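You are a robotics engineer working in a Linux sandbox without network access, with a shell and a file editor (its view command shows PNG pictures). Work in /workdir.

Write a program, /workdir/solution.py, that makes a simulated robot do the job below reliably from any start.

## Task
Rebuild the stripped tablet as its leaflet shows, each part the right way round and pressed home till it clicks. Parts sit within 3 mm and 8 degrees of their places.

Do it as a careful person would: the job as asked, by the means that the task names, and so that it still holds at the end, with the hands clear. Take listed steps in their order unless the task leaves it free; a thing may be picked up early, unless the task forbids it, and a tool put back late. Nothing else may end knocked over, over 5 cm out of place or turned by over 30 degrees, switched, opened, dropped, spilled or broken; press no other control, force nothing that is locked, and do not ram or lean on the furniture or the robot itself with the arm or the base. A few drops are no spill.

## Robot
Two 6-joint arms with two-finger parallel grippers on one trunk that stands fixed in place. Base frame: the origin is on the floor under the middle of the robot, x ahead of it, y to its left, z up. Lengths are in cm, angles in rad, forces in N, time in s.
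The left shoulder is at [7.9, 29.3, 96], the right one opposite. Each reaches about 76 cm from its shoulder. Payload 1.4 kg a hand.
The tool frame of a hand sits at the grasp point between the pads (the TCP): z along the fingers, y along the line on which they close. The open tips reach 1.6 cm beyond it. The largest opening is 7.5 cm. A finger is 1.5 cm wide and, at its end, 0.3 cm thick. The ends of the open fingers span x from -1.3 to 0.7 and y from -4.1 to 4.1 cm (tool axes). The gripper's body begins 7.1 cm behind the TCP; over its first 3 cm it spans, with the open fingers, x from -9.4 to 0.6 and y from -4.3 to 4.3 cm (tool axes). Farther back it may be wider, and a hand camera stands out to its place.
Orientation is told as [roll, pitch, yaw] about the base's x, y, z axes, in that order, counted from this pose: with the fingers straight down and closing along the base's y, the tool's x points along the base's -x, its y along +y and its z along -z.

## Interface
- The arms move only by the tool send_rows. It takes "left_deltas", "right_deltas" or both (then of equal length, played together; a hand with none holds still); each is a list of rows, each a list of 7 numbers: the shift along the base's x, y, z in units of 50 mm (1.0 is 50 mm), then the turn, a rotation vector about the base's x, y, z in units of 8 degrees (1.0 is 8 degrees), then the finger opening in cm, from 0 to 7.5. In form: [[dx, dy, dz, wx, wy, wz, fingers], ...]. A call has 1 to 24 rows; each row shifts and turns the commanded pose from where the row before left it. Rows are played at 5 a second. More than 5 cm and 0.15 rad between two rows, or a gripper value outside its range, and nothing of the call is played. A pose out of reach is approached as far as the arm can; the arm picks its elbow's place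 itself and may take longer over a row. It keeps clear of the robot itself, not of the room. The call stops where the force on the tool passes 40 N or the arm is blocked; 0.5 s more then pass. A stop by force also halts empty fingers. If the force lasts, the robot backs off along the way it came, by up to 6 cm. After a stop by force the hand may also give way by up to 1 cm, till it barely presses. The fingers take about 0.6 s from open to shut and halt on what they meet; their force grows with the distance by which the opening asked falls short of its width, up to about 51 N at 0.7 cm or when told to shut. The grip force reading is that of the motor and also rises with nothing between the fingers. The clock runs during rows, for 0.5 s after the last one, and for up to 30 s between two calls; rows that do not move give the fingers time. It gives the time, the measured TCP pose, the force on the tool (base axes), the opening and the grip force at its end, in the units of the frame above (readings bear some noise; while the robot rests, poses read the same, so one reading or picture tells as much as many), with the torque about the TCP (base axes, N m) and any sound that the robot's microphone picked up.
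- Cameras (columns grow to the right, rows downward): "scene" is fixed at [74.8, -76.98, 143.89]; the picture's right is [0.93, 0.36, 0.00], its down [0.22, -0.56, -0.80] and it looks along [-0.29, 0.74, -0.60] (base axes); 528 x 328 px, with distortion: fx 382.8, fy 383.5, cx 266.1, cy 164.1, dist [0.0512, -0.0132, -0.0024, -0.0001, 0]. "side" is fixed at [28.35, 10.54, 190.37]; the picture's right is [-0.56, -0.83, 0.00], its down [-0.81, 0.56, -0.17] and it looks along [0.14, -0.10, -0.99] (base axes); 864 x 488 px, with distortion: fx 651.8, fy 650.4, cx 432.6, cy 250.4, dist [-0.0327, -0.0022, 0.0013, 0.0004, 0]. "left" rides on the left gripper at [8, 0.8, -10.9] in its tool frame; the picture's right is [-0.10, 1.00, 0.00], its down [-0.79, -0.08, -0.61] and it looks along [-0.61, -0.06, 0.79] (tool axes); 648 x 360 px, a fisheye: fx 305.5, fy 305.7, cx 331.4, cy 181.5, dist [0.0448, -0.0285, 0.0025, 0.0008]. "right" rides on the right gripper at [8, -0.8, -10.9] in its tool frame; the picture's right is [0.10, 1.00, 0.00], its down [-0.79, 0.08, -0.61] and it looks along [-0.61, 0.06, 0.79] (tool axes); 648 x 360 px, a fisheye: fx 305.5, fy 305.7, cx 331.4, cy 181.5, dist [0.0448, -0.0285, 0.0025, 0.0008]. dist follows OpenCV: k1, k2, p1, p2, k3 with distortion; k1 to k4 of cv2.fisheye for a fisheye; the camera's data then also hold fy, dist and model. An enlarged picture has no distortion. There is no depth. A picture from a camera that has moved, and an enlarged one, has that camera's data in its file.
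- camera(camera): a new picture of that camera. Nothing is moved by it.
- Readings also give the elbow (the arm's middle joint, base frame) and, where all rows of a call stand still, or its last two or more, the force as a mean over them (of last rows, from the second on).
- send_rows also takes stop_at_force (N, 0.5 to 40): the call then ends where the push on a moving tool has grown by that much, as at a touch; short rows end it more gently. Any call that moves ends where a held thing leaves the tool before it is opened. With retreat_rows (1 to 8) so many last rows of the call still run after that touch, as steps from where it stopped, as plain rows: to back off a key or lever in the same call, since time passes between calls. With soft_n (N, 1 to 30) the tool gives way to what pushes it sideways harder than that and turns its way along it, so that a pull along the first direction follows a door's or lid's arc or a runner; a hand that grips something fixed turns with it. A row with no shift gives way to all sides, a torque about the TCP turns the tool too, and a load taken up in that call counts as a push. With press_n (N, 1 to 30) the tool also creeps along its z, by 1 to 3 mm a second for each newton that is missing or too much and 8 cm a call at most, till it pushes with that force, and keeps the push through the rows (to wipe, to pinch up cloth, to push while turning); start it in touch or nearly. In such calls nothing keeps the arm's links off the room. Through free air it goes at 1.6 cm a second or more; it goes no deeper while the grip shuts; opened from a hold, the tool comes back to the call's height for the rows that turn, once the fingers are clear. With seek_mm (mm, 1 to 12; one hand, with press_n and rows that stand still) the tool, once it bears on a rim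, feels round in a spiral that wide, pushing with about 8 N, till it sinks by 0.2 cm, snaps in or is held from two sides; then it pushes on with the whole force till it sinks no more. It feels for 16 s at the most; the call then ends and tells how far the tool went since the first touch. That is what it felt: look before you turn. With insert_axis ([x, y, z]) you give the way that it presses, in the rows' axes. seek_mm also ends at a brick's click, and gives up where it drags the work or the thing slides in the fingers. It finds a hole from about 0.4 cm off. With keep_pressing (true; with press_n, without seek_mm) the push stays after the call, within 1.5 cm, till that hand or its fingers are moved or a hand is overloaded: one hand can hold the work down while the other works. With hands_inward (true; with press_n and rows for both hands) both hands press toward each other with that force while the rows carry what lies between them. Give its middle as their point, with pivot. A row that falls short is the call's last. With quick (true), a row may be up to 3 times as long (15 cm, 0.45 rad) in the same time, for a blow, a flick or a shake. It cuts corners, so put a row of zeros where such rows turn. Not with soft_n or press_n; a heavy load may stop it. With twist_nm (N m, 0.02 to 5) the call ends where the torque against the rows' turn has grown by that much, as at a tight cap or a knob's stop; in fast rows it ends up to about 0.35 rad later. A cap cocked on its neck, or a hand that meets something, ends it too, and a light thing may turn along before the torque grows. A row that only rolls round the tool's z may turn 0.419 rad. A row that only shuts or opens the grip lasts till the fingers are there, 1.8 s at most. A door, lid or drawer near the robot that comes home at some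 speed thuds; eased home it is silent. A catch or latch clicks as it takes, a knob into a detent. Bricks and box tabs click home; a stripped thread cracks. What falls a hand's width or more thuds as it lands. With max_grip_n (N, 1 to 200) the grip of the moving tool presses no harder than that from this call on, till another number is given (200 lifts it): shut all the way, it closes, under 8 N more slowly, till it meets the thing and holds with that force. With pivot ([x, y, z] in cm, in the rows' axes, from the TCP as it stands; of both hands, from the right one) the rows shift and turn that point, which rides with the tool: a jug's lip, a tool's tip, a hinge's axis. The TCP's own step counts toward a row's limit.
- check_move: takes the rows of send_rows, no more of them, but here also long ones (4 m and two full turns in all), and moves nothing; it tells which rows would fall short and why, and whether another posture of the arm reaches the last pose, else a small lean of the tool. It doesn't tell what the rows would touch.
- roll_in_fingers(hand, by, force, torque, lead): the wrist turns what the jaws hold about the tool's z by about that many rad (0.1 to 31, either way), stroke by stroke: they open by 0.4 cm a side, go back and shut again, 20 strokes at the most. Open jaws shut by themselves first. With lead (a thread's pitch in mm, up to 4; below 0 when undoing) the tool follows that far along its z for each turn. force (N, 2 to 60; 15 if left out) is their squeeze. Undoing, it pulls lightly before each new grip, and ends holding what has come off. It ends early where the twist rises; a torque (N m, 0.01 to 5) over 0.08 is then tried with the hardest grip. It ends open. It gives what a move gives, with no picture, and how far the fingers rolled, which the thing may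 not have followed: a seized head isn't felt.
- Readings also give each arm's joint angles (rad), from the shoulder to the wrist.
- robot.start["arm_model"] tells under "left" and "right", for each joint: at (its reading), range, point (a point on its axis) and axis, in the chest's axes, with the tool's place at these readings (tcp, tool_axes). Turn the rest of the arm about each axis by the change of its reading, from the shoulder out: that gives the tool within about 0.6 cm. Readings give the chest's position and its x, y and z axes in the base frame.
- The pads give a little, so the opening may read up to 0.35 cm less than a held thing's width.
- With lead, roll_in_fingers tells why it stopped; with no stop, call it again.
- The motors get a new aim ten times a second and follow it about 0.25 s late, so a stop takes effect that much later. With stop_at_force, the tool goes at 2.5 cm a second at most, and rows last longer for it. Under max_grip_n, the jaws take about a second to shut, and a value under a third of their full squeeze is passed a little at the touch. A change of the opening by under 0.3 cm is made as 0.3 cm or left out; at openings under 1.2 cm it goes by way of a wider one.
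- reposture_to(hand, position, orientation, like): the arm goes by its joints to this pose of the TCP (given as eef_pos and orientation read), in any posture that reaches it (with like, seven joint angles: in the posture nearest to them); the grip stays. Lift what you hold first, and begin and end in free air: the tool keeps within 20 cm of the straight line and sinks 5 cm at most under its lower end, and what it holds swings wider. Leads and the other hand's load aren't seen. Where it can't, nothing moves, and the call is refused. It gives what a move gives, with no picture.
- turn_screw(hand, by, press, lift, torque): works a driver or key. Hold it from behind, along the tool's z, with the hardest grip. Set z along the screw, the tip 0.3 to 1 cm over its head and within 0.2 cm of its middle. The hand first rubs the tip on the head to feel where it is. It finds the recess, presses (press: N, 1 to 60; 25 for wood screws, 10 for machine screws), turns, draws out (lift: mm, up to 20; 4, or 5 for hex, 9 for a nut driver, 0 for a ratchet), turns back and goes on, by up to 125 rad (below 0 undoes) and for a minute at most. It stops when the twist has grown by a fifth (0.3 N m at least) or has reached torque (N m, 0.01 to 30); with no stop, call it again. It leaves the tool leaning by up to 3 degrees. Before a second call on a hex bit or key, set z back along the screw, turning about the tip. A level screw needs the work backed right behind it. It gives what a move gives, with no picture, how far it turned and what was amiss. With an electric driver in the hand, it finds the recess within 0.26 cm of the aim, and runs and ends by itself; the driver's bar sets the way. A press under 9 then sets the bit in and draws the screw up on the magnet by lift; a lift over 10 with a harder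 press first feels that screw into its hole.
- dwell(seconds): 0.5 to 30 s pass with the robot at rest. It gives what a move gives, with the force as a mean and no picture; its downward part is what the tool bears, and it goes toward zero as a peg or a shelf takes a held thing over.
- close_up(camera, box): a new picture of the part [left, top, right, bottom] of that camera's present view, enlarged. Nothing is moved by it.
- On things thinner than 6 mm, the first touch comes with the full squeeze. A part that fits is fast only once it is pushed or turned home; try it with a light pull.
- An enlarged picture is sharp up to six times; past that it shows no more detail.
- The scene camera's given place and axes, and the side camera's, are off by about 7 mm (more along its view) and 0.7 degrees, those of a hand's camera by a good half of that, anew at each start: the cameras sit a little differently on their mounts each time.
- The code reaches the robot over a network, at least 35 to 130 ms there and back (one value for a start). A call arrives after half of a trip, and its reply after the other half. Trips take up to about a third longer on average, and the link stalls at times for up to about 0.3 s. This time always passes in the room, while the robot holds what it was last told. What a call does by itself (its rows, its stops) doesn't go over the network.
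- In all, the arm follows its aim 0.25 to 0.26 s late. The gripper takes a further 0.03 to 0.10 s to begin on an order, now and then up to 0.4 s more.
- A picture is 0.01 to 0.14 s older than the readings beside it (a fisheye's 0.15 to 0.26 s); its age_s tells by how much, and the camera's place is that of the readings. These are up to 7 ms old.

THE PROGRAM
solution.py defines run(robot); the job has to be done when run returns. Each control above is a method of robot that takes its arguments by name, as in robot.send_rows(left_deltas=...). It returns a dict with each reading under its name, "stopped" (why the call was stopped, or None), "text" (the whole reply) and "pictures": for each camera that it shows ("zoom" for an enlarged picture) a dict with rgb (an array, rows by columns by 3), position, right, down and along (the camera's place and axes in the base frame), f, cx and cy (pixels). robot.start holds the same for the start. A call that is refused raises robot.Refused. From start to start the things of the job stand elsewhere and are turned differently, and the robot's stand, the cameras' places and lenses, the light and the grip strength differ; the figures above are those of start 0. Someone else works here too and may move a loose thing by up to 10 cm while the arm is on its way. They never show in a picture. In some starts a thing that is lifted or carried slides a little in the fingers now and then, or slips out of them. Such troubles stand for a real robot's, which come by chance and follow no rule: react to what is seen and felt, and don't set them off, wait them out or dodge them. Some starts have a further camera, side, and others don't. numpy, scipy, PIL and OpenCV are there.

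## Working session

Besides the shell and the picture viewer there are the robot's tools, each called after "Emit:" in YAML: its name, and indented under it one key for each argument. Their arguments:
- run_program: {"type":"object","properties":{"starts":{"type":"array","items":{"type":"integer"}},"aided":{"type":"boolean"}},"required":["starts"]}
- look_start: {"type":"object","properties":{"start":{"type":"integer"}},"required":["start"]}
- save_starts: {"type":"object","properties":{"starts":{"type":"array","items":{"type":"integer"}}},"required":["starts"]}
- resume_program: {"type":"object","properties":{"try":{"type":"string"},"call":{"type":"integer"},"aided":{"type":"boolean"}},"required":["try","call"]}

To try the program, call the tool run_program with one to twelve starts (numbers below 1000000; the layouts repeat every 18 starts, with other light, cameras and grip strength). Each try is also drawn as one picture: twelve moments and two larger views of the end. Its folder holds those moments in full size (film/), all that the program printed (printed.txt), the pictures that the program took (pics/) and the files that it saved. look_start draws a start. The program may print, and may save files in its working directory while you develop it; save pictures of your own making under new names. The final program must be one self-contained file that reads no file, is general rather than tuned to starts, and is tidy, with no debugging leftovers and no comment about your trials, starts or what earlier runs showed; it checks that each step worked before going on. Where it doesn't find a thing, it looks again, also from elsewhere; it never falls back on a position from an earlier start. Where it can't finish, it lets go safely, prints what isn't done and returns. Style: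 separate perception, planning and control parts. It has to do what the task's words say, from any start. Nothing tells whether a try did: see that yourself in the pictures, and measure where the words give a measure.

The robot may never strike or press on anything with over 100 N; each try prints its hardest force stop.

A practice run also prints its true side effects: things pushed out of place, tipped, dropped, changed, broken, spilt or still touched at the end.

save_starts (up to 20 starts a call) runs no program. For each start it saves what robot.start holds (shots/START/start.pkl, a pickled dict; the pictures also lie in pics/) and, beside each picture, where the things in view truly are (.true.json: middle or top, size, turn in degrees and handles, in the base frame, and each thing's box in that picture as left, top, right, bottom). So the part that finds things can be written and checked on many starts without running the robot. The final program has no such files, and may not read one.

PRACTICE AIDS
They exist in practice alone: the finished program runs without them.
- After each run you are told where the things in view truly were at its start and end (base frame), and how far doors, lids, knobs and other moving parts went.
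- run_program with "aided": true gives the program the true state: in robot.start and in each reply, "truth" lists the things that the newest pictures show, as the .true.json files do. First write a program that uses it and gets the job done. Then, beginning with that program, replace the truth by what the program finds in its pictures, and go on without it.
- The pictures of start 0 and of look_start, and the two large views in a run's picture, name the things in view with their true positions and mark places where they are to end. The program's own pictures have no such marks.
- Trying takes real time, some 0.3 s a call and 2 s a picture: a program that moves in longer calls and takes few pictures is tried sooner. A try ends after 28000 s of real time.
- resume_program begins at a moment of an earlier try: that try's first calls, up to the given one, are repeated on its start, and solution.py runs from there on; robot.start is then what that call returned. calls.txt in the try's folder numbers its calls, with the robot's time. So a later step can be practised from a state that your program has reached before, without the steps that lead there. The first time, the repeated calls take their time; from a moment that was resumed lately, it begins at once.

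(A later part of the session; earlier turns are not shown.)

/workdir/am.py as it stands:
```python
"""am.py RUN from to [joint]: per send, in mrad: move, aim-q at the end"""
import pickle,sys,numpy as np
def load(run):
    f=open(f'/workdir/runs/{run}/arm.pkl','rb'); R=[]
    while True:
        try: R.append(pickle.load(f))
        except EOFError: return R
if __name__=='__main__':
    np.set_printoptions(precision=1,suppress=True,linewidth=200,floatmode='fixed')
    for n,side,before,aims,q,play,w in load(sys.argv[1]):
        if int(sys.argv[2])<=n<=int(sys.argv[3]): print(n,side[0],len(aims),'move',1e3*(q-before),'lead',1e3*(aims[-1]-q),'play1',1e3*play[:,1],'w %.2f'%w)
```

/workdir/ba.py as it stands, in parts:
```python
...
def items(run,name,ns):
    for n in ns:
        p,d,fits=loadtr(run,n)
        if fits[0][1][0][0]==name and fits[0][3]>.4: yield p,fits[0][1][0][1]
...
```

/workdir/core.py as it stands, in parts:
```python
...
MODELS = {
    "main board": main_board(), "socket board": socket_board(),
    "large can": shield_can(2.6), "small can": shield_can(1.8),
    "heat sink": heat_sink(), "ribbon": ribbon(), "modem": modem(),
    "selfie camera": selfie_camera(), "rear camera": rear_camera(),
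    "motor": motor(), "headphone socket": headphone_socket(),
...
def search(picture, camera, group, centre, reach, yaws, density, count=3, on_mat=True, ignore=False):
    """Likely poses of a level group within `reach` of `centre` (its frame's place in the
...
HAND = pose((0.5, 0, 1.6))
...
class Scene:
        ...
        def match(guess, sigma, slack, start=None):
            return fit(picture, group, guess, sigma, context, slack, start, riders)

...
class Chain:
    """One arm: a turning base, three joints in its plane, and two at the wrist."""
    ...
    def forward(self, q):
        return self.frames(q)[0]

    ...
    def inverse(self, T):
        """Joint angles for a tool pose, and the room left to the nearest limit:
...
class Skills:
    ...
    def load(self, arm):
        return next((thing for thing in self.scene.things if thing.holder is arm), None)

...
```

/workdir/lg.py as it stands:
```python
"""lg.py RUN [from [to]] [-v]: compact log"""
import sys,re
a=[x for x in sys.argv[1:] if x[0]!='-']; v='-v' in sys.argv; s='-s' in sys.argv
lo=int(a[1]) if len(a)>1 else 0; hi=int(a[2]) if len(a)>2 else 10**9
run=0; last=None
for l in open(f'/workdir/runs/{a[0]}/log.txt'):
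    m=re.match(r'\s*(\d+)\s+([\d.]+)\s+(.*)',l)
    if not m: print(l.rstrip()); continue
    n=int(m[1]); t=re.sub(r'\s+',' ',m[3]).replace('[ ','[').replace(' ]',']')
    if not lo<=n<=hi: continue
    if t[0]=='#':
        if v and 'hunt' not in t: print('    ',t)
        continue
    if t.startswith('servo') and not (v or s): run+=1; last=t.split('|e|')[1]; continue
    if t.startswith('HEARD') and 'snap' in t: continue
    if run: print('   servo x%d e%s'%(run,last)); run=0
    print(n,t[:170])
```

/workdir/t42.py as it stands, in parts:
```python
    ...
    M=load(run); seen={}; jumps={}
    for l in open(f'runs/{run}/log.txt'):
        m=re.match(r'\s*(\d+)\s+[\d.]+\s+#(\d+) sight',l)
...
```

View /workdir/v/a.png

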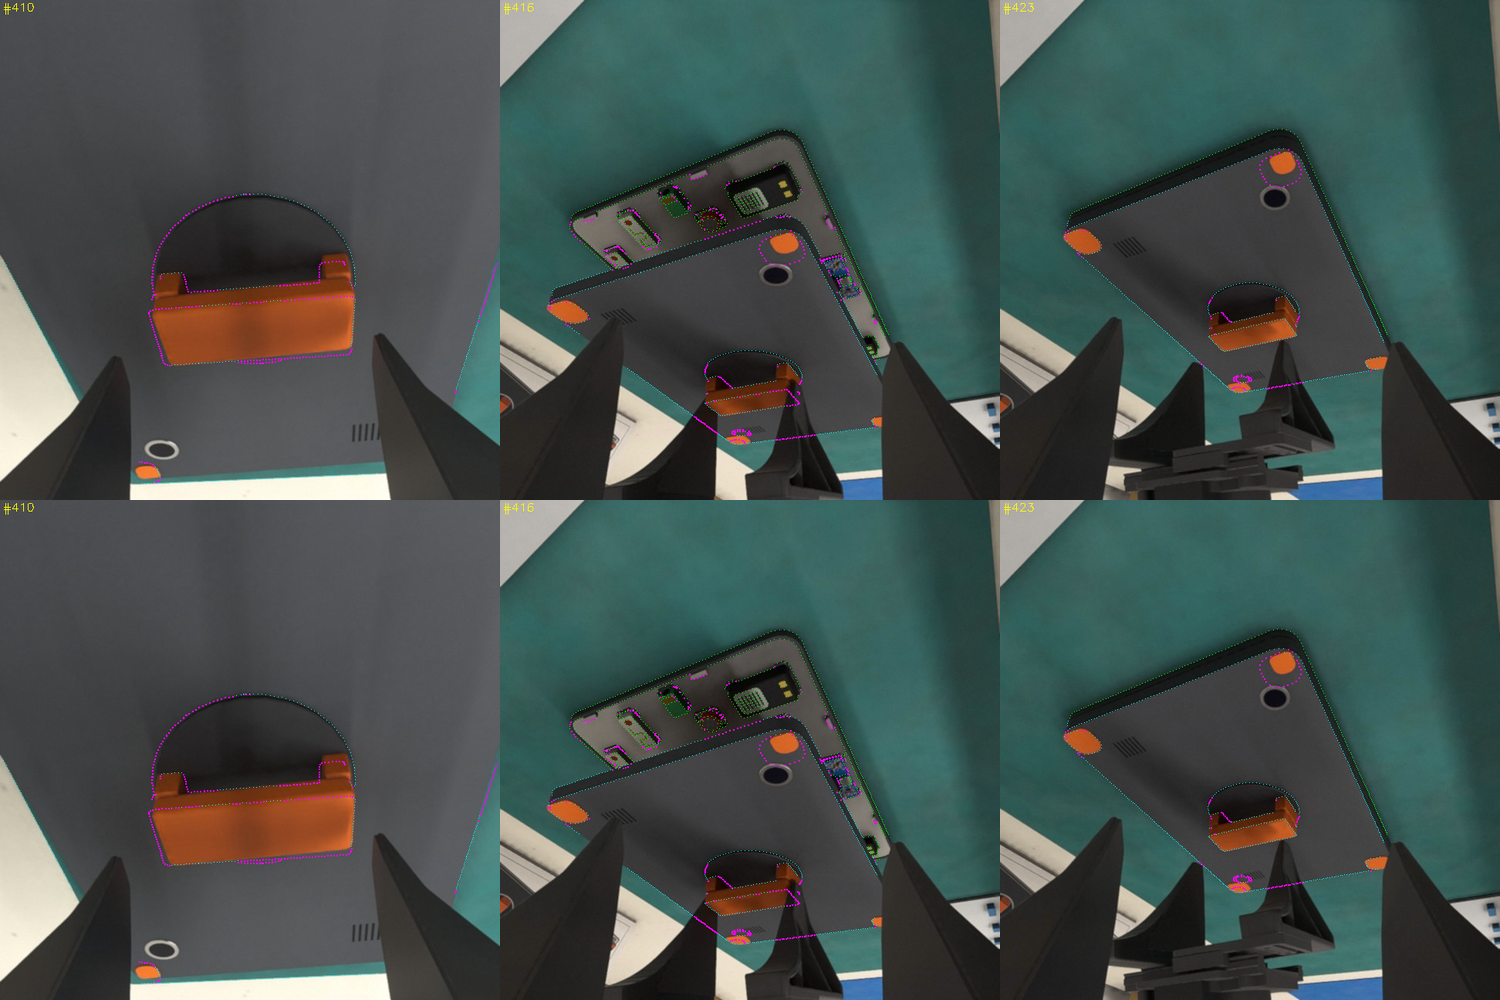

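```bash
cd /workdir; python lg.py 031_start50 131 290 | cut -c1-170 | head -60
```

```text
131 DONE main board [0.001 0.007 0. 0. 0. 0.006] TRUE tablet main board [43.9, 18.0, 74.7] yaw -90.0 tilt 0 z [74.6, 74.9]
131 CHECKPOINT 131 == fit socket board pics 57 real 295s cpu 38s
131 route right cost 1.0 + 0.1 pitch 20 at [1.45 -0. -0.12] w 1.6 open 2.1 3.6 final tilt 0.00
   servo x4 e 0.2
150 closed w 1.52 tips at [1.392 0.002 -0.153]
   servo x3 e 0.9
165 landed [0.003 -0.004 0.087 0.006 0.001 -0.002] gap 0.08 drop 0.07
171 lies [-0.03 0.037 0. 0. 0. 0.128]
171 route left cost 0.2 + 0.2 pitch 10 at [-0.4 0. -0.12] w 1.6 open 2.1 3.6 final tilt 0.00
   servo x2 e 0.9
186 JUMP [-0.032 -0.312 0.02 -0.002 -0.003 0.001] doubt 0.09
188 JUMP [-0.034 -0.31 0.02 -0.002 -0.003 0.001] doubt 0.09
189 closed w 1.50 tips at [-0.636 -0.261 -0.092]
196 SLID [-0.03 -0.32 0.02 -0.105 0.014 -0.081]
   servo x5 e 0.8
208 landed [-0.024 -0.036 0.009 -0.007 -0.008 -0.003] gap -0.01 drop 0.04
213 lies [0.014 0.381 0. 0. 0. -0.002]
213 route left cost 0.2 + 0.2 pitch 10 at [-0.4 0. -0.12] w 1.6 open 2.1 3.6 final tilt 0.00
   servo x2 e 1.1
224 JUMP [-0.023 -0.405 0.047 -0.001 -0. -0.001] doubt 0.09
226 JUMP [-0.025 -0.399 0.048 -0.001 -0. -0.001] doubt 0.09
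227 closed w 1.50 tips at [-0.553 -0.173 -0.132]
232 SLID [0.011 0.046 -0.014 0.071 0.004 0.015]
234 SLID [-0.023 -0.298 0.033 -0.181 0. -0.138]
   servo x5 e 0.9
245 landed [-0.026 -0.038 -0.02 -0.008 -0.004 -0.005] gap -0.04 drop 0.07
250 lies [0.005 0.376 0. 0. 0. 0.011]
250 route left cost 0.2 + 0.2 pitch 10 at [-0.4 0. -0.12] w 1.6 open 2.1 3.6 final tilt 0.00
   servo x2 e 0.4
261 JUMP [0.007 -0.496 0.023 -0.001 -0. 0.002] doubt 0.09
263 JUMP [0.011 -0.497 0.024 -0. -0. 0.002] doubt 0.09
264 closed w 1.51 tips at [-0.525 -0.532 -0.138]
269 SLID [-0.027 -0.234 -0.024 -0.076 0.005 0.043]
271 SLID [-0.002 -0.31 0.007 -0.045 -0.001 -0.029]
   servo x3 e 1.0
278 landed [-0.017 -0.044 -0.005 -0.04 -0.002 -0.003] gap -0.04 drop 0.05
283 lies [-0.002 -0.018 0. 0. 0. -0.266]
283 route left cost 0.2 + 0.2 pitch 10 at [-0.4 0. -0.12] w 1.6 open 2.1 3.6 final tilt 0.00
```

```bash
cd /workdir; python lg.py 031_start47 265 650 | cut -c1-150 | grep -v "servo x" | head -60
```

```text
265 DONE main board [-0.001 0.01 0. 0. 0. 0.008] TRUE tablet main board [54.7, 3.1, 74.7] yaw -92.0 tilt 0 z [74.6, 74.9]
265 CHECKPOINT 265 == fit socket board pics 91 real 442s cpu 50s
265 route right cost 0.2 + 0.1 pitch 10 at [0.4 -0. -0.12] w 1.6 open 2.1 3.6 final tilt 0.00
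282 closed w 1.52 tips at [0.389 -0.004 -0.092]
311 landed [0.014 -0.029 0.025 0.021 0.019 -0.002] gap -0.03 drop 0.00
316 lies [-0.036 0.011 0. 0. 0. 0.121]
316 route right cost 0.1 + 0.1 pitch 10 at [0.4 -0. -0.12] w 1.6 open 2.1 3.6 final tilt 0.00
330 closed w 1.51 tips at [0.743 -0.012 -0.138]
355 landed [0.039 -0.017 0.282 -0.002 0.023 -0.003] gap 0.23 drop 0.06
358 landed [0.223 -0.195 0.101 0.004 0.016 0.002] gap 0.06 drop 0.06
386 landed [0.014 -0.005 0.016 -0.011 0.014 -0.006] gap -0.02 drop 0.06
391 lies [-0.028 -0.026 0. 0. 0. 0.241]
391 route left cost 0.1 + 0.1 pitch 10 at [-0.4 0. -0.12] w 1.6 open 2.1 3.6 final tilt 0.00
405 closed w 1.52 tips at [-0.364 -0.012 -0.093]
418 landed [0.02 -0.033 -0.011 -0.006 0.005 -0.001] gap -0.03 drop 0.02
422 lies [0.021 -0.043 0. 0. 0. -0.334]
422 route right cost 0.1 + 0.1 pitch 10 at [0.4 -0. -0.12] w 1.6 open 2.1 3.6 final tilt 0.00
455 closed w 1.52 tips at [0.361 -0.241 0.021]
461 SLID [0.04 -0.24 0.063 -0.008 -0.003 0.004]
471 landed [0.022 -0.044 0.027 0.004 0.001 -0.001] gap 0.02 drop 0.00
476 lies [-0.1 0.19 0. 0. 0. 0.007]
489 pushed 12 lag 6.2 tip [0.283 -0.691 0.274]
490 pushed 18 lag 8.6 tip [0.313 -0.684 0.264]
491 pushed 24 lag 11.0 tip [0.318 -0.675 0.273]
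492 STOPPED send_rows stopped in row 5 (right hand): the arm was blocked (hand on something outside); the commanded pose is now the measured one
494 SETBACK stopped in row 5 (right hand): the arm was blocked (hand on something outside); the commanded pose is now the measured one
494 route left cost 0.1 + 0.1 pitch 10 at [-0.4 0. -0.12] w 1.6 open 2.1 3.6 final tilt 0.00
509 JUMP [0.035 -0.312 0.051 0.002 -0. 0.] doubt 0.09
511 JUMP [0.031 -0.307 0.052 0.002 -0. 0.] doubt 0.09
512 closed w 1.50 tips at [-0.521 -0.178 -0.135]
526 landed [0.024 -0.01 0.076 -0.002 -0.001 -0.001] gap 0.07 drop 0.06
531 lies [0.019 -0.287 0. 0. 0. -0.128]
531 route left cost 0.2 + 0.1 pitch 10 at [-0.4 0. -0.12] w 1.6 open 2.1 3.6 final tilt 0.00
542 closed w 1.52 tips at [-0.525 -0.017 -0.122]
558 landed [-0.006 -0.012 -0.033 -0.013 -0.008 0.002] gap -0.06 drop 0.05
562 lies [-0.004 -0.01 0. 0. 0. -0.308]
562 route left cost 0.2 + 0.1 pitch 10 at [-0.4 0. -0.12] w 1.6 open 2.1 3.6 final tilt 0.00
578 JUMP [-0.154 -0.376 0.033 -0. -0.001 -0.006] doubt 0.09
580 JUMP [-0.155 -0.381 0.031 -0. -0.001 -0.005] doubt 0.09
581 closed w 1.52 tips at [-0.387 -0.013 -0.12]
596 landed [0.003 -0.005 -0.033 -0.009 -0.009 0.005] gap -0.06 drop 0.05
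600 lies [0.024 -0.016 0. 0. 0. -0.323]
600 route left cost 0.2 + 0.1 pitch 10 at [-0.4 0. -0.12] w 1.6 open 2.1 3.6 final tilt 0.00
613 JUMP [-0.185 -0.329 0.042 -0.001 -0.001 -0.005] doubt 0.09
615 JUMP [-0.189 -0.328 0.041 -0.001 -0.001 -0.005] doubt 0.09
616 closed w 1.52 tips at [-0.37 -0.021 -0.113]
630 landed [0.041 -0.019 0.113 -0.014 -0.014 0.003] gap 0.07 drop 0.05
634 lies [0.025 -0.021 0. 0. 0. -0.002]
646 pushed 12 lag 4.9 tip [-0.093 -0.586 0.247]
650 DONE socket board [0.019 0.009 0. 0. 0. 0.001] 
650 CHECKPOINT 650 == fit large can pics 216 real 923s cpu 79s
650 route right cost 0.2 + 0.0 pitch 10 at [0.4 -0. -0.12] w 2.2 open 2.7 4.17 [17. -4. -0.35 0. 0. -0.785] tilt 0.00
```

```bash
cd /workdir; python lg.py 031_start50 160 284 -v | grep -B1 "landed\|lies" | grep -v "^--" | cut -c1-90; cat t34.py; python t34.py 031_start50 204 214
```

```text
     #46 measure socket board 0.87 90
165 landed [0.003 -0.004 0.087 0.006 0.001 -0.002] gap 0.08 drop 0.07
     #47 measure socket board 0.92 184
171 lies [-0.03 0.037 0. 0. 0. 0.128]
     #59 measure socket board 0.92 109
208 landed [-0.024 -0.036 0.009 -0.007 -0.008 -0.003] gap -0.01 drop 0.04
     #60 measure socket board 0.87 150
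213 lies [0.014 0.381 0. 0. 0. -0.002]
     #72 measure socket board 0.91 108
245 landed [-0.026 -0.038 -0.02 -0.008 -0.004 -0.005] gap -0.04 drop 0.07
     #73 measure socket board 0.89 160
250 lies [0.005 0.376 0. 0. 0. 0.011]
     #83 measure socket board 0.94 112
278 landed [-0.017 -0.044 -0.005 -0.04 -0.002 -0.003] gap -0.04 drop 0.05
     #84 measure socket board 0.94 169
283 lies [-0.002 -0.018 0. 0. 0. -0.266]
import sys,pickle
from core import *
from am import load
np.set_printoptions(precision=2,suppress=True,linewidth=200)
st=pickle.load(open('shots/0/start.pkl','rb')); ch={s:Chain(st,s) for s in ('left','right')}
print(ch['right'].limits.T)
for n,side,before,aims,q,play,w in load(sys.argv[1]):
    if int(sys.argv[2])<=n<=int(sys.argv[3]):
        T=ch[side].forward(q); print(n,side[0],len(aims),'q',q,'aim-q',aims[-1]-q,'tool',T[:3,3],'z',T[:3,2],'wr',apply(T,WRIST),'room %.1f'%ch[side].inverse(T)[1])
[[-2.58 -1.54  0.24 -1.54  0.03 -2.06]
 [ 3.02  2.06  3.05  1.54  3.11  2.06]]
204 l 2 q [ 0.48  0.36  2.35  0.29  1.43 -1.13] aim-q [-0.   -0.   -0.   -0.    0.    0.01] tool [32.21 18.06 76.59] z [ 0.06 -0.2  -0.98] wr [30.94 17.   93.68] room 7.1
206 l 4 q [ 0.48  0.37  2.35  0.29  1.42 -1.13] aim-q [-0.    0.03 -0.    0.    0.    0.  ] tool [31.94 18.18 76.18] z [ 0.05 -0.19 -0.98] wr [30.9  17.02 93.28] room 7.1
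207 l 1 q [ 0.48  0.37  2.35  0.29  1.42 -1.13] aim-q [-0. -0. -0. -0.  0. -0.] tool [31.97 18.17 76.2 ] z [ 0.05 -0.19 -0.98] wr [30.91 17.02 93.31] room 7.1
209 l 1 q [ 0.48  0.37  2.35  0.29  1.42 -1.13] aim-q [-0. -0. -0.  0.  0.  0.] tool [31.97 18.15 76.21] z [ 0.05 -0.19 -0.98] wr [30.91 17.01 93.31] room 7.1
210 l 1 q [ 0.48  0.37  2.34  0.28  1.43 -1.13] aim-q [-0.   -0.   -0.    0.01 -0.    0.  ] tool [32.22 18.08 76.31] z [ 0.06 -0.19 -0.98] wr [31.02 16.96 93.4 ] room 7.1
211 l 7 q [ 0.48  0.32  2.34  0.29  1.43 -1.13] aim-q [-0.   -0.03 -0.   -0.   -0.   -0.  ] tool [33.14 17.62 77.84] z [ 0.1  -0.22 -0.97] wr [31.11 16.91 94.88] room 7.1
212 l 1 q [ 0.48  0.32  2.34  0.29  1.43 -1.13] aim-q [-0. -0. -0. -0.  0. -0.] tool [33.11 17.63 77.82] z [ 0.1  -0.22 -0.97] wr [31.1  16.92 94.86] room 7.1
```

```bash
cd /workdir; cat > t47.py <<'E'
import glob,re,sys,collections,numpy as np
from core import MODELS
res=collections.defaultdict(list)
for pat in sys.argv[1:]:
  for d in sorted(glob.glob(f'runs/{pat}*')):
    kind=None
    for l in open(d+'/log.txt'):
        if '== fit' in l: kind=re.search(r'== fit (.*?) pics',l)[1]
        if ' route ' in l: final='final' in l; w=float(re.search(r' w ([\d.]+)',l)[1])
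        v=re.search(r'(landed|lies) \[(.*?)\]',l)
        if v and kind:
            a=np.array(v[2].split(),float); off=lambda a:max(abs(a[0])+abs(a[5])*MODELS[kind].size[1]/2,abs(a[1])+abs(a[5])*MODELS[kind].size[0]/2)
            if v[1]=='landed': la=off(a)
            elif final: res[kind,w].append((la,off(a),d[-2:]+'@'+l.split()[0]))
for k,r in res.items():
    a=np.array([x[:2] for x in r]); print(k,len(r),'landed %.2f/%.2f lies %.2f'%(np.median(a[:,0]),a[:,0].max(),np.median(a[:,1])),[(x[2],round(x[1],2)) for x in [(p,float(q),s) for p,q,s in r] if x[1]>.15][:6])
E
python t47.py 029 030 031
```

```text
('main board', 4.0) 19 landed 0.04/0.11 lies 0.06 [('54@284', 0.21), ('38@238', 0.16), ('39@309', 0.23), ('48@233', 0.16), ('51@136', 0.25)]
('socket board', 1.6) 36 landed 0.03/0.08 lies 0.24 [('62@355', 0.69), ('62@391', 0.3), ('39@247', 0.39), ('39@287', 0.19), ('54@409', 1.52), ('39@402', 0.8)]
('large can', 2.6) 16 landed 0.06/0.11 lies 0.03 [('39@371', 0.41)]
('small can', 1.8) 15 landed 0.04/0.11 lies 0.03 []
('heat sink', 2.2) 9 landed 0.04/0.10 lies 0.03 []
('ribbon', 1.4) 19 landed 0.06/0.13 lies 0.13 [('63@913', 0.18), ('47@677', 0.16), ('54@737', 0.37), ('43@445', 0.2), ('47@989', 0.16)]
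('modem', 3.0) 5 landed 0.04/0.04 lies 0.04 []
('selfie camera', 1.1) 15 landed 0.04/0.08 lies 0.04 []
('rear camera', 1.4) 14 landed 0.03/0.06 lies 0.03 []
('motor', 1.3) 17 landed 0.04/0.10 lies 0.02 []
('antenna', 1.0) 22 landed 0.03/0.07 lies 0.06 []
('speaker', 2.0) 33 landed 0.03/0.04 lies 0.03 []
('speaker', 3.6) 1 landed 0.03/0.03 lies 0.03 []
('battery', 5.6) 34 landed 0.03/0.10 lies 0.03 [('49@1354', 0.16)]
('cover', 2.4) 17 landed 0.04/0.06 lies 0.04 [('38@1323', 0.18)]
('large can', 2.2) 5 landed 0.03/0.05 lies 0.04 [('40@225', 0.5)]
('small can', 2.2) 4 landed 0.05/0.07 lies 0.04 []
('modem', 2.2) 13 landed 0.03/0.07 lies 0.03 []
('rear camera', 1.9) 4 landed 0.06/0.08 lies 0.04 []
('heat sink', 5.6) 10 landed 0.06/0.10 lies 0.07 [('39@526', 0.28), ('42@426', 0.7), ('39@607', 0.17)]
('headphone socket', 1.6) 9 landed 0.03/0.05 lies 0.08 []
('antenna', 2.8) 12 landed 0.04/0.09 lies 0.05 [('42@847', 0.15), ('54@1229', 0.24), ('47@1352', 0.17)]
('main board', 4.1) 1 landed 0.07/0.07 lies 0.05 []
('headphone socket', 1.0) 6 landed 0.03/0.07 lies 0.10 []
('cover', 6.2) 3 landed 0.02/0.06 lies 0.07 []
('socket board', 4.4) 3 landed 0.06/0.10 lies 0.05 [('54@365', 0.27)]
('heat sink', 2.3) 1 landed 0.07/0.07 lies 0.07 []
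('selfie camera', 1.6) 2 landed 0.04/0.06 lies 0.04 []
('selfie camera', 1.7) 1 landed 0.01/0.01 lies 0.04 []
```

```bash
cd /workdir; f(){ python lg.py "$@" | cut -c1-150 | sed 's/the commanded pose is now the measured one//; s/(hand on something outside)//' | grep -v "servo x\|STOPPED\|CHECKP"; }; f 031_start46 407 647 | head -32; echo; f 031_start49 1310 1484; echo; f 031_start39 266 340
```

```text
407 DONE small can [0.007 -0.004 0. 0. 0. 0.017] TRUE small shield can [44.4, 6.2, 75.0] yaw -90.0 tilt 0 z [74.8, 75.1]
407 route right cost 0.7 + 0.8 pitch 20 at [0.25 -0. -0.12] w 2.2 open 2.7 4.2 final tilt 0.00
424 closed w 2.13 tips at [0.19 -0.007 -0.416]
465 landed [-0.537 0.517 0.139 -0.023 -0.017 -0.] gap 0.07 drop 0.05
479 JUMP [0.521 0.338 0.31 -0.013 0.016 0.005] doubt 0.11
502 landed [-1.357 1.376 0.113 -0.012 0.011 -0.003] gap 0.07 drop 0.05
522 JUMP [-0.475 -0.301 -0.387 0.011 -0.013 -0.006] doubt 0.09
533 SETBACK right hand out of reach, approached as far as the arm can: row 2 (row 2: the arm can't take that pose from this posture; short by 1.3 cm a
533 route right cost 0.0 + 2.5 pitch 20 at [0.187 -0.021 -0.408] w 2.3 open 2.8 None final tilt 0.00
536 JUMP [-0.991 -0.967 0.152 0. -0.001 0.006] doubt 0.12
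538 JUMP [-0.975 -0.96 0.153 0.001 -0.001 0.006] doubt 0.12
588 landed [-0.28 0.25 0.07 -0.021 -0.01 -0.003] gap 0.02 drop 0.05
619 landed [-0.016 0.021 -0.007 -0.037 -0.03 -0.016] gap -0.13 drop 0.05
625 lies [-0.019 0.007 0. 0. 0. -0.021]
640 pushed 12 lag 8.2 tip [0.216 -0.24 0.09]
641 pushed 18 lag 11.4 tip [0.149 -0.179 0.086]
642 pushed 24 lag 14.3 tip [0.176 -0.238 -0.085]
647 DONE heat sink [-0.059 0.038 0. 0. 0. -0.025] TRUE copper heat sink [43.5, 7.2, 75.3] yaw -91.0 tilt 0 z [75.1, 75.4]
647 route right cost 0.0 + 0.1 pitch 10 at [-0. -0.4 0.] w 1.4 open 1.9 3.4 final tilt 0.00

1310 DONE battery [0.008 0.02 0. 0. 0. -0.003] 
1310 route left cost 1.1 + 0.8 pitch 20 at [-0. -1.85 0.24] w 5.6 open 6.1 7.5 final tilt 0.00
1332 closed w 5.53 tips at [-0. -1.881 0.088]
1349 landed [-0.001 0.06 0.03 0.003 -0.002 0.001] gap 0.01 drop 0.00
1354 lies [0.043 0.046 0. 0. 0. 0.029]
1366 pushed 12 lag 6.0 tip [-0.079 -0.063 0.22]
1367 HEARD heard: pop
1369 refasten socket board
1380 pushed 12 lag 4.3 tip [0.061 -0.467 0.271]
1381 pushed 18 lag 6.2 tip [0.071 -0.462 0.271]
1382 pushed 24 lag 8.0 tip [0.062 -0.468 0.275]
1383 pushed 30 lag 9.7 tip [0.029 -0.477 0.275]
1386 refasten ribbon
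1397 pushed 12 lag 5.0 tip [-0.188 -0.269 -0.022]
1398 pushed 18 lag 7.0 tip [-0.179 -0.247 -0.034]
1399 pushed 24 lag 9.1 tip [-0.188 -0.264 -0.047]
1400 pushed 30 lag 11.2 tip [-0.124 -0.181 -0.019]
1404 refasten motor
1417 pushed 12 lag 7.0 tip [-0.116 -0.252 0.025]
1418 pushed 18 lag 10.0 tip [-0.082 -0.188 0.039]
1419 pushed 24 lag 12.9 tip [-0.114 -0.238 0.043]
1420 pushed 30 lag 15.9 tip [-0.072 -0.169 0.056]
1423 route right cost 2.3 + 0.8 pitch 10 at [-0. -3.6 0.24] w 5.6 open 6.1 6.199999999999999 final tilt 0.00
1442 closed w 5.53 tips at [0.016 -3.592 0.355]
1466 landed [0.043 0.019 0.009 -0.002 -0.008 0.002] gap -0.02 drop 0.00
1470 lies [0.031 0.042 0. 0. 0. 0.001]
1479 pushed 12 lag 5.8 tip [0.144 -0.208 0.447]
1484 DONE battery [0.004 0.018 0. 0. 0. 0.] TRUE tablet battery [45.6, -0.5, 74.9] yaw -90.0 tilt 0 z [74.6, 75.2]
1484 route left cost 0.6 + 0.2 pitch 20 at [0. 0.25 1.9] w 2.4 open 2.9 4.359999999999999 [-28.739 -0.804 0.07 -0. -0. -1.722] tilt 0.00

266 SETBACK the shell or a tray has moved
266 shell at [-0.04 -4.185 0. 0. 0. 0.02]
266 route right cost 0.6 + 0.2 pitch 20 at [0.25 -0. -0.12] w 4.0 open 4.5 6.0 final tilt 0.00
279 closed w 3.91 tips at [0.265 -0.005 -0.105]
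304 landed [-0.006 0.004 0.007 -0.011 -0.004 0.001] gap -0.03 drop 0.04
309 lies [-0.133 0.223 0. 0. 0. 0.001]
309 route left cost 0.5 + 0.1 pitch 20 at [-0.25 0. -0.12] w 4.0 open 4.5 6.0 final tilt 0.00
332 SETBACK the fingers missed the main board
332 route right cost 0.7 + 0.2 pitch 20 at [0.25 -0. -0.12] w 4.0 open 4.5 6.0 final tilt 0.00
```

```bash
cd /workdir; python lg.py 031_start46 424 470 -v | cut -c1-110 | grep -v sight | head -40; python t34.py 031_start46 436 446 | cut -c1-190
```

```text
     #130 measure heat sink 0.95 79
424 closed w 2.13 tips at [0.19 -0.007 -0.416]
     #131 measure heat sink 0.90 73
     #132 measure heat sink 0.84 68
431 servo [0.058 -0.21 0.015 -0.01 -0.005] z 0.47 |e| 3.0
     #133 measure heat sink 0.85 68
434 servo [0.02 -0.149 0.014 -0.011 -0.006] z -0.17 |e| 2.1
     #134 measure heat sink 0.85 68
436 servo [0.059 -0.123 0.016 -0.014 -0.002] z -0.17 |e| 1.9
     #135 measure heat sink 0.90 74
438 servo [-0.281 0.293 0. -0. 0.002] z 0.47 |e| 5.5
     #136 measure heat sink 0.91 74
441 servo [-0.402 0.473 -0.003 -0. 0.001] z 0.19 |e| 8.4
     #137 measure heat sink 0.85 70
443 servo [-0.19 0.167 0.006 -0.014 0.003] z 0.79 |e| 3.4
     #138 measure heat sink 0.86 69
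446 servo [-0.356 0.397 0.007 -0.006 -0.001] z -0.31 |e| 7.2
     #139 measure heat sink 0.88 71
449 servo [-0.447 0.531 0.004 -0.005 -0.002] z 0.04 |e| 9.4
     #140 measure heat sink 0.83 67
451 servo [0.119 -0.181 0.032 -0.025 -0.003] z -0.10 |e| 3.0
     #141 measure heat sink 0.85 70
453 servo [-0.218 0.216 0.01 -0.024 0.003] z 0.70 |e| 4.2
     #142 measure heat sink 0.77 63
457 servo [-0.354 0.405 0.012 -0.011 0.] z -0.45 |e| 7.3
     #143 measure heat sink 0.89 72
460 servo [-0.465 0.536 0.007 -0.009 0.002] z 0.08 |e| 9.6
     #144 measure heat sink 0.87 71
462 servo [-0.043 0.009 0.027 -0.024 0.002] z -0.01 |e| 1.0
     #145 measure heat sink 0.84 68
465 landed [-0.537 0.517 0.139 -0.023 -0.017 -0.] gap 0.07 drop 0.05
     #146 measure heat sink 0.86 70
468 servo [-0.276 0.31 0.018 -0.014 0.] z 0.77 |e| 5.6
[[-2.58 -1.54  0.24 -1.54  0.03 -2.06]
 [ 3.02  2.06  3.05  1.54  3.11  2.06]]
437 r 4 q [ 0.75  1.19  0.75  0.92  1.27 -0.84] aim-q [-0.    0.01  0.01  0.01 -0.   -0.  ] tool [45.1   9.16 78.22] z [-0.01  0.39 -0.92] wr [45.01  6.67 95.21] room 1.7
439 r 4 q [ 0.75  1.21  0.74  0.92  1.27 -0.84] aim-q [-0.    0.02 -0.01  0.   -0.   -0.  ] tool [45.05  9.13 77.68] z [-0.02  0.39 -0.92] wr [45.05  6.71 94.68] room 1.6
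440 r 1 q [ 0.75  1.21  0.73  0.92  1.27 -0.84] aim-q [-0.   -0.    0.01 -0.   -0.   -0.  ] tool [45.29  9.33 78.05] z [-0.01  0.4  -0.92] wr [45.14  6.8  95.03] room 1.5
442 r 3 q [ 0.75  1.21  0.71  0.96  1.27 -0.84] aim-q [-0.    0.01  0.    0.01 -0.   -0.  ] tool [45.08  9.14 78.54] z [-0.02  0.39 -0.92] wr [45.11  6.77 95.55] room 1.4
444 r 5 q [ 0.75  1.24  0.68  0.96  1.27 -0.84] aim-q [-0.    0.01  0.01  0.    0.   -0.  ] tool [45.07  9.14 77.38] z [-0.03  0.38 -0.92] wr [45.26  6.91 94.41] room 1.3
445 r 1 q [ 0.75  1.24  0.68  0.96  1.27 -0.84] aim-q [-0. -0. -0. -0. -0. -0.] tool [45.1   9.15 77.44] z [-0.03  0.38 -0.92] wr [45.27  6.92 94.47] room 1.3
```

```bash
cd /workdir; cat src/30_kinematics.py; sed -n 386,479p src/20_vision.py
```

```text
# ============================================================================
# Planning
# ============================================================================

JOINTS = [0, 1, 3, 4, 5, 6]     # the six real joints among the seven readings
DOWN = np.diag([-1.0, 1.0, -1.0])   # the tool's axes with the fingers straight down
OPEN = 7.5                      # the fingers' widest opening
STIFFNESS = np.array([8000, 8000, 8000, 1000, 1000, 1000.0])    # of the joints, in N cm per radian
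SIGHT_LINE = np.array([-0.41, 0, 0.91])     # through the middle of the close view, in the hand's axes


class Chain:
    """One arm: a turning base, three joints in its plane, and two at the wrist."""

    def __init__(self, start, side):
        model = start["arm_model"][side]
        chest = pose(start["chest position"], np.array(start["chest axes"]).T)
        self.limits = np.array(model["range"])[JOINTS]
        self.points = apply(chest, np.array(model["point"])[JOINTS])
        self.axes = unit(np.array(model["axis"])[JOINTS] @ chest[:3, :3].T)
        self.tool = chest @ pose(model["tcp"], Rotation.from_matrix(np.array(model["tool_axes"]).T).as_matrix())
        self.tool, self.points, self.axes = self.frames(-np.array(model["at"])[JOINTS])
        self.wrist = np.array([self.points[5, 0], self.points[4, 1], self.points[4, 2]])
        self.limits[2, 0] = -np.arctan2(*(self.points[3] - self.points[2])[[0, 2]])     # a straight elbow

    def within(self, q, margin):
        """The nearest joint angles that keep a margin from the limits."""
        return np.clip(q, self.limits[:, 0] + margin, self.limits[:, 1] - margin)

    def frames(self, q):
        """The tool's pose and every joint's point and axis at the angles q."""
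        T, points, axes = np.eye(4), [], []
        for point, axis, angle in zip(self.points, self.axes, q):
            points.append(apply(T, point))
            axes.append(T[:3, :3] @ axis)
            R = turn(axis * angle)
            T = T @ pose(point - R @ point, R)
        return T @ self.tool, np.array(points), np.array(axes)

    def forward(self, q):
        return self.frames(q)[0]

    def jacobian(self, q):
        """Shift of the TCP and turn of the tool (base axes) per radian of each joint."""
        T, points, axes = self.frames(q)
        return np.vstack([np.cross(axes, T[:3, 3] - points).T, axes.T])

    def lever(self, q, point):
        """Shift of a point that rides with the tool, per radian of each joint."""
        _, points, axes = self.frames(q)
        return np.cross(axes, point - points).T

    def inverse(self, T):
        """Joint angles for a tool pose, and the room left to the nearest limit:
        cm of stretch, or tenths of a radian at a joint. Below zero it is out of reach."""
        base, shoulder, elbow, forearm = self.points[:4]
        wrist = apply(T @ inv(self.tool), self.wrist)
        azimuth = np.arctan2(wrist[1] - base[1], wrist[0] - base[0])
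        plane = turn((0, 0, -azimuth))
        z = plane @ T[:3, 2]
        lean = np.arctan2(z[0], z[2]) % (2 * np.pi)
        span = (plane @ (wrist - base) + base - shoulder
                - (self.wrist[2] - forearm[2]) * np.array([np.sin(lean), 0, np.cos(lean)]))[[0, 2]]
        upper, lower = (elbow - shoulder)[[0, 2]], (forearm - elbow)[[0, 2]]
        a, b, c = (np.linalg.norm(v) for v in (upper, lower, span))
        bend = np.arccos(np.clip((c * c - a * a - b * b) / (2 * a * b), -1, 1))
        q = np.zeros(6)
        q[0] = azimuth * self.axes[0, 2]
        q[1] = np.arctan2(*span) - np.arctan2(b * np.sin(bend), a + b * np.cos(bend))
        q[2] = bend - np.arctan2(*lower)
        q[3] = lean - q[1] - q[2]
        q[4] = np.arccos(np.clip(z[1] * self.tool[1, 2], -1, 1))
        R = turn((0, 0, azimuth)) @ turn((0, lean, 0)) @ turn(self.axes[4] * q[4])
        q[5] = rotvec(R.T @ T[:3, :3] @ self.tool[:3, :3].T) @ self.axes[5]
        margins = np.minimum(q - self.limits[:, 0], self.limits[:, 1] - q)
        return q, min(a + b - c, 10 * margins.min())

    def solve(self, T):
        """Joint angles that match a pose within reach exactly."""
        q = self.inverse(T)[0]
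        for _ in range(2):
            now = self.forward(q)
            error = np.r_[T[:3, 3] - now[:3, 3], rotvec(T[:3, :3] @ now[:3, :3].T)]
            q = q + np.clip(np.linalg.lstsq(self.jacobian(q), error, rcond=1e-5)[0], -0.01, 0.01)
        return q


class Anchor:
    """The frame of something that mostly stays put: a first guess of its pose, and
    how far off that may be, which grows whenever the thing may have been pushed."""

    SIGMA = np.array((1.5, 1.5, 0.1, 0.001, 0.001, 0.05))

    def __init__(self, guess):
        self.pose, self.variance = guess, 1.0

    def jolt(self, distance):
        self.variance += (distance / self.SIGMA[0]) ** 2


class Belief:
    """How far a hand truly lies from where its motors read it.

    A Gaussian process over the sightings of anchors: steady offsets of the joints,
    the hand and the base, a part that changes with posture, a part that drifts
    from look to look, and the error of each anchor's own guess."""

    JOINT, HAND, BASE = (0.01, 0.01, 0.015, 0.02, 0.02, 0.04), (0.4,) * 3 + (0.04,) * 3, (0.3,) * 3 + (0.005,) * 3
    POSTURE, DRIFT = np.repeat([0.3, 0.008], 3), np.repeat([0.08, 0.004], 3)
    MEMORY = 60

    def __init__(self, chain):
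        self.chain, self.sightings, self.looks = chain, [], 0

    def _describe(self, q, anchor):
        hand = self.chain.forward(q) @ HAND
        steady = np.hstack([self.chain.jacobian(q) * self.JOINT,
                            np.kron(np.eye(2), hand[:3, :3]) * self.HAND, np.diag(self.BASE)])
        own = np.eye(6)
        own[:3, 3:] = np.cross(np.eye(3), hand[:3, 3] - anchor.pose[:3, 3]).T
        return q, self.looks, anchor, anchor.variance, steady, own * anchor.SIGMA

    def _kernel(self, these, those):
        q, t, anchor, variance, steady, own = zip(*these)
        q2, t2, anchor2, variance2, steady2, own2 = zip(*those)
        distance = np.linalg.norm(np.array(q)[:, None] - np.array(q2), axis=2)
        later = np.abs(np.subtract.outer(t, t2))
        same = np.array([[a is b for b in anchor2] for a in anchor]) * np.minimum.outer(variance, variance2)
        return (np.vstack(steady) @ np.vstack(steady2).T
                + np.kron(same, np.ones((6, 6))) * (np.vstack(own) @ np.vstack(own2).T)
                + np.kron(np.exp(-distance ** 2 / 0.5), np.diag(self.POSTURE ** 2))
                + np.kron(np.exp(-later / 3 - distance / 0.4), np.diag(self.DRIFT ** 2)))

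    def note(self, q, anchor, hand, covariance):
        """At the joint angles q the hand was seen at `hand`, taking the anchor's guess as true."""
        self.looks += 1
        read = self.chain.forward(q) @ HAND
        error = np.r_[hand[:3, 3] - read[:3, 3], rotvec(hand[:3, :3] @ read[:3, :3].T)]
        if len(self.sightings) >= self.MEMORY:
            angles = np.array([s[0][0] for s in self.sightings])
            gaps = np.linalg.norm(angles[:, None] - angles, axis=2) + np.tril(np.full((len(angles),) * 2, 9.0))
            del self.sightings[gaps[:-10].min(1).argmin()]
        self.sightings.append((self._describe(q, anchor), error, covariance))
        inputs, errors, noises = zip(*self.sightings)
        self.precision = np.linalg.inv(self._kernel(inputs, inputs) + block_diag(*noises))
        self.weights = self.precision @ np.concatenate(errors)

    def knows(self, anchor):
        return any(inputs[2] is anchor for inputs, _, _ in self.sightings)

    def error(self, q, anchor):
        if not self.sightings:
            return np.zeros(6)
        return self._kernel([self._describe(q, anchor)], [s[0] for s in self.sightings]) @ self.weights

    def doubt(self, q, anchor):
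        """The standard deviation that is left in the error."""
        this = [self._describe(q, anchor)]
        covariance = self._kernel(this, this)
        if self.sightings:
            cross = self._kernel(this, [s[0] for s in self.sightings])
            covariance -= cross @ self.precision @ cross.T
        return np.sqrt(np.abs(np.diag(covariance)) + self.DRIFT ** 2)

    def hand(self, q, anchor):
        error, read = self.error(q, anchor), self.chain.forward(q) @ HAND
        return pose(read[:3, 3] + error[:3], turn(error[3:]) @ read[:3, :3])

    def tool(self, hand, anchor, rounds=3, q=None):
        """The tool pose that the motors read when the hand is at a pose, or that they
        would read if the error stayed as it is at the angles q."""
        tool = hand @ inv(HAND)
        for _ in range(rounds if q is None else 1):
            error = self.error(self.chain.inverse(tool)[0] if q is None else q, anchor)
            tool = pose(hand[:3, 3] - error[:3], turn(-error[3:]) @ hand[:3, :3]) @ inv(HAND)
        return tool

    def joints(self, hand, anchor):
        return self.chain.solve(self.tool(hand, anchor))
```

```bash
cd /workdir; cat > t48.py <<'E'
import glob,re,sys,collections,pickle,numpy as np
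from core import *
from am import load
st=pickle.load(open('shots/0/start.pkl','rb')); ch={s:Chain(st,s) for s in ('left','right')}
rows=[]
for pat in sys.argv[1:]:
  for d in sorted(glob.glob(f'runs/{pat}*')):
    M=load(d[5:]); ns=np.array([m[0] for m in M]); cnt=0; final=False; land=0
    for l in open(d+'/log.txt'):
        if ' route ' in l: final='final' in l; cnt=0; land=0
        if '== fit' in l: kind=re.search(r'== fit (.*?) pics',l)[1]
        if 'closed w' in l: cnt=0
        if ' servo ' in l: cnt+=1
        if ' landed ' in l: land+=1; n=int(l.split()[0])
        if (' lies ' in l or 'SETBACK' in l) and final and land:
            m=M[np.searchsorted(ns,n)-1]; q=m[4]; rows.append((q[2],ch[m[1]].inverse(ch[m[1]].forward(q))[1],cnt,land,abs(q[4]-1.57),d[-2:],n)); land=0
a=np.array([r[:5] for r in rows])
for lo,hi in ((0,.6),(.6,.75),(.75,.9),(.9,1.1),(1.1,1.4),(1.4,1.8),(1.8,2.2),(2.2,3.2)):
    b=a[(a[:,0]>=lo)&(a[:,0]<hi)]
    if len(b): print('elbow %.2f-%.2f n=%d room %.1f servo mean %.1f med %.0f max %d land %.1f'%(lo,hi,len(b),np.median(b[:,1]),b[:,2].mean(),np.median(b[:,2]),b[:,2].max(),b[:,3].mean()))
print([(r[5],r[6],round(r[0],2),r[2]) for r in [(float(r[0]),)+r[1:] for r in rows] if r[2]>13])
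E
python t48.py 029 030 031
```

```text
elbow 0.00-0.60 n=1 room 0.2 servo mean 31.0 med 31 max 31 land 2.0
elbow 0.60-0.75 n=13 room 1.5 servo mean 8.7 med 7 max 18 land 1.8
elbow 0.75-0.90 n=61 room 2.4 servo mean 7.5 med 5 max 38 land 1.6
elbow 0.90-1.10 n=82 room 3.7 servo mean 5.0 med 4 max 18 land 1.4
elbow 1.10-1.40 n=84 room 6.3 servo mean 4.3 med 4 max 15 land 1.1
elbow 1.40-1.80 n=84 room 8.6 servo mean 3.8 med 3 max 9 land 1.1
elbow 1.80-2.20 n=19 room 10.4 servo mean 4.2 med 4 max 8 land 1.1
elbow 2.20-3.20 n=6 room 8.0 servo mean 4.5 med 4 max 6 land 1.0
[('62', 264, 0.74, 18), ('39', 365, 0.63, 14), ('39', 1554, 0.79, 15), ('40', 369, 1.0, 15), ('42', 938, 0.76, 17), ('47', 275, 0.93, 18), ('47', 1009, 1.03, 15), ('53', 1205, 0.89, 15), ('54', 279, 0.78, 38), ('54', 1675, 1.26, 15), ('43', 194, 1.03, 14), ('46', 135, 0.82, 19), ('46', 385, 0.85, 30), ('46', 502, 0.41, 31), ('46', 619, 0.78, 25), ('47', 244, 0.72, 15), ('47', 386, 0.9, 18), ('47', 895, 1.0, 14)]
```

```bash
cd /workdir; python - <<'E'
from am import load
import numpy as np
np.set_printoptions(precision=0,suppress=True,linewidth=200)
for n,side,before,aims,q,play,w in load('031_start46'):
    if 426<=n<=462: print(n,side[0],len(aims),'dq',1000*(q-before)[1:4],'aim-q',1000*(aims[-1]-q)[1:4],'aim0-before',1000*(aims[0]-before)[1:4],'play',1000*play[0,1:4],1000*play[1,1:4])
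E
```

```text
426 r 1 dq [ 0.  1. -1.] aim-q [-1. -5. -0.] aim0-before [-1. -4. -1.] play [24. 14. 17.] [26. 23. 20.]
428 r 24 dq [  974. -1772.   519.] aim-q [23. -7.  7.] aim0-before [-18. -30.  42.] play [24. 14. 17.] [26. 23. 20.]
430 r 4 dq [-11.  81. -73.] aim-q [  9.  10. -17.] aim0-before [ -1.  35. -40.] play [24. 14. 14.] [26. 17. 20.]
432 r 4 dq [ 7. 14. -9.] aim-q [ 26. -16.   6.] aim0-before [27. -2. -3.] play [24. 13. 14.] [26. 17. 19.]
433 r 1 dq [-0. -2.  1.] aim-q [-1. -1. -4.] aim0-before [-1. -2. -3.] play [24. 13. 14.] [26. 17. 19.]
435 r 2 dq [-8. 15. -8.] aim-q [  7. -17.   6.] aim0-before [ -1.  -2. -42.] play [24. 13. 14.] [26. 17. 19.]
437 r 4 dq [ -6. -11.  -8.] aim-q [5. 9. 6.] aim0-before [ -1.  -2. -38.] play [24. 13. 14.] [26. 17. 19.]
439 r 4 dq [ 8.  5. -7.] aim-q [25. -7.  4.] aim0-before [27. -2. -3.] play [24. 13. 14.] [26. 17. 19.]
440 r 1 dq [  0. -14.   2.] aim-q [-1. 11. -5.] aim0-before [-1. -2. -3.] play [25. 13. 14.] [26. 17. 19.]
442 r 3 dq [-8. -5. 29.] aim-q [ 7.  2. 11.] aim0-before [-1. -2. 27.] play [25. 13. 14.] [26. 17. 19.]
444 r 5 dq [ 27. -10.  -6.] aim-q [12.  8.  3.] aim0-before [28. -2. -3.] play [25. 13. 13.] [26. 17. 19.]
445 r 1 dq [-0. -2.  1.] aim-q [-3. -1. -4.] aim0-before [-3. -2. -3.] play [20. 13. 13.] [26. 17. 19.]
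447 r 3 dq [-12.   9.  -9.] aim-q [-20. -11.   6.] aim0-before [-29.  -2.  -3.] play [20. 13. 13.] [26. 17. 19.]
448 r 1 dq [-0.  5. -2.] aim-q [-1. -7. -1.] aim0-before [-2. -2. -3.] play [20. 13. 13.] [24. 17. 19.]
450 r 3 dq [-7. 16. 26.] aim-q [  5. -19.  20.] aim0-before [-2. -2. 29.] play [20. 13. 13.] [24. 17. 19.]
452 r 4 dq [ -7. -15.  -8.] aim-q [ 5. 13.  6.] aim0-before [ -2.  -2. -39.] play [20. 13. 15.] [24. 17. 19.]
454 r 4 dq [  3.   7. -10.] aim-q [30. -9.  8.] aim0-before [24. -2. -2.] play [20. 13. 15.] [24. 17. 19.]
455 r 4 dq [21. -9.  0.] aim-q [19.  6. -2.] aim0-before [34. -2. -2.] play [20. 13. 15.] [24. 17. 19.]
456 r 1 dq [-2.  0. -0.] aim-q [-0. -2. -1.] aim0-before [-2. -2. -2.] play [20. 13. 15.] [24. 17. 19.]
458 r 4 dq [-12.   0.  -4.] aim-q [-21.  -2.   2.] aim0-before [-27.  -2.  -2.] play [20. 13. 15.] [24. 17. 19.]
459 r 1 dq [-0.  8. -1.] aim-q [ -1. -10.  -1.] aim0-before [-1. -2. -2.] play [20. 13. 15.] [23. 17. 19.]
461 r 3 dq [-11.  20.  14.] aim-q [ 10. -22.  31.] aim0-before [-1. -2. 30.] play [20. 13. 15.] [23. 17. 19.]
```

```bash
cd /workdir; cat > t49.py <<'E'
import sys,pickle,re
from core import *
from am import load
np.set_printoptions(precision=2,suppress=True,linewidth=200)
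st=pickle.load(open('shots/0/start.pkl','rb')); ch={s:Chain(st,s) for s in ('left','right')}
for spec in sys.argv[1:]:
    run,n=spec.split('@'); n=int(n); M=[m for m in load(run) if n-7<=m[0]<=n]
    L=[l for l in open(f'runs/{run}/log.txt') if re.match(r'\s*\d+',l) and n-8<=int(l.split()[0])<=n and ('landed' in l or 'lies' in l)]
    print(spec,' | '.join(re.sub(r'\s+',' ',l[12:].strip()) for l in L[-2:]))
    for k,side,before,aims,q,play,w in M:
        A,B=(ch[side].forward(x)@HAND for x in (before,q)); print('   ',k,side[0],len(aims),'move (shell x,y,z)',(B-A)[:3,3][[1,0,2]]*(-1,1,1),'w %.2f'%w)
E
python t49.py 031_start39@309 031_start51@136 031_start48@233 031_start43@445 031_start40@225 030_start42@426
```

```text
031_start39@309 landed [-0.006 0.004 0.007 -0.011 -0.004 0.001] gap -0.03 drop 0.04 | lies [-0.133 0.223 0. 0. 0. 0.001]
    302 r 5 move (shell x,y,z) [ 0.18 -0.35 -0.66] w 3.91
    303 r 1 move (shell x,y,z) [-0.01  0.04  0.07] w 3.91
    305 r 1 move (shell x,y,z) [-0.07  0.1   0.36] w 3.91
    306 r 1 move (shell x,y,z) [ 0.01 -0.02  0.01] w 4.52
    307 r 6 move (shell x,y,z) [-0.21  0.34  0.98] w 4.52
    308 r 1 move (shell x,y,z) [ 0.04 -0.05 -0.07] w 4.52
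031_start51@136 landed [ 0.04 -0.044 0.016 -0. -0.008 -0.002] gap -0.02 drop 0.00 | lies [ 0.065 0.233 0. 0. 0. -0.004]
    129 l 4 move (shell x,y,z) [ 0.04 -0.2  -0.59] w 3.89
    130 l 1 move (shell x,y,z) [0.02 0.09 0.24] w 3.89
    132 l 1 move (shell x,y,z) [0.08 0.23 0.28] w 3.89
    133 l 1 move (shell x,y,z) [-0.    0.04  0.03] w 4.50
    134 l 6 move (shell x,y,z) [0.07 0.86 1.83] w 4.50
    135 l 1 move (shell x,y,z) [ 0.    0.02 -0.06] w 4.50
031_start48@233 landed [-0.002 0.055 0.019 0.005 -0.005 -0.003] gap -0.02 drop 0.21 | lies [ 0.042 -0.014 0. 0. 0. -0.032]
    227 l 5 move (shell x,y,z) [-0.09 -0.34 -0.86] w 3.92
    228 l 1 move (shell x,y,z) [0.04 0.05 0.08] w 3.92
    230 l 1 move (shell x,y,z) [-0.01 -0.06  0.05] w 4.51
    231 l 6 move (shell x,y,z) [0.14 0.76 1.26] w 4.51
    232 l 1 move (shell x,y,z) [0.04 0.18 0.1 ] w 4.51
031_start43@445 landed [ 0.004 -0.048 0.006 -0.001 -0.003 -0. ] gap 0.00 drop 0.00 | lies [ 0. -0.109 0. 0. 0. 0.037]
    439 l 4 move (shell x,y,z) [-0.15 -0.32 -0.46] w 1.09
    440 l 1 move (shell x,y,z) [0.02 0.03 0.01] w 1.09
    442 l 1 move (shell x,y,z) [0.01 0.01 0.03] w 1.89
    443 l 6 move (shell x,y,z) [0.19 0.63 1.04] w 1.89
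    444 l 1 move (shell x,y,z) [-0.03 -0.03 -0.  ] w 1.89
031_start40@225 landed [ 0.004 0.033 0.156 -0.008 -0.017 -0.001] gap 0.13 drop 0.00 | lies [ 0.152 0.496 0. 0. 0. -0.003]
    218 l 4 move (shell x,y,z) [-0.06 -0.16 -0.49] w 2.11
    219 l 1 move (shell x,y,z) [0.05 0.13 0.32] w 2.11
    221 l 1 move (shell x,y,z) [0.14 0.46 0.47] w 2.11
    222 l 1 move (shell x,y,z) [0.   0.01 0.01] w 2.72
    223 l 6 move (shell x,y,z) [0.15 0.4  1.13] w 2.72
    224 l 1 move (shell x,y,z) [ 0.   -0.01 -0.1 ] w 2.72
030_start42@426 landed [ 0.001 0.078 0.021 0.031 -0.004 0.001] gap -0.02 drop 0.05 | lies [-0.145 -0.556 0. 0. 0. 0.052]
    419 r 5 move (shell x,y,z) [ 0.1  -0.12 -0.48] w 5.54
    420 r 1 move (shell x,y,z) [-0.04  0.06  0.07] w 5.54
    422 r 1 move (shell x,y,z) [-0.01  0.01  0.03] w 6.14
    423 r 6 move (shell x,y,z) [-0.13  0.13  0.39] w 6.14
    424 r 5 move (shell x,y,z) [-0.24  0.32  0.96] w 6.14
    425 r 1 move (shell x,y,z) [ 0.02 -0.02 -0.05] w 6.14
```

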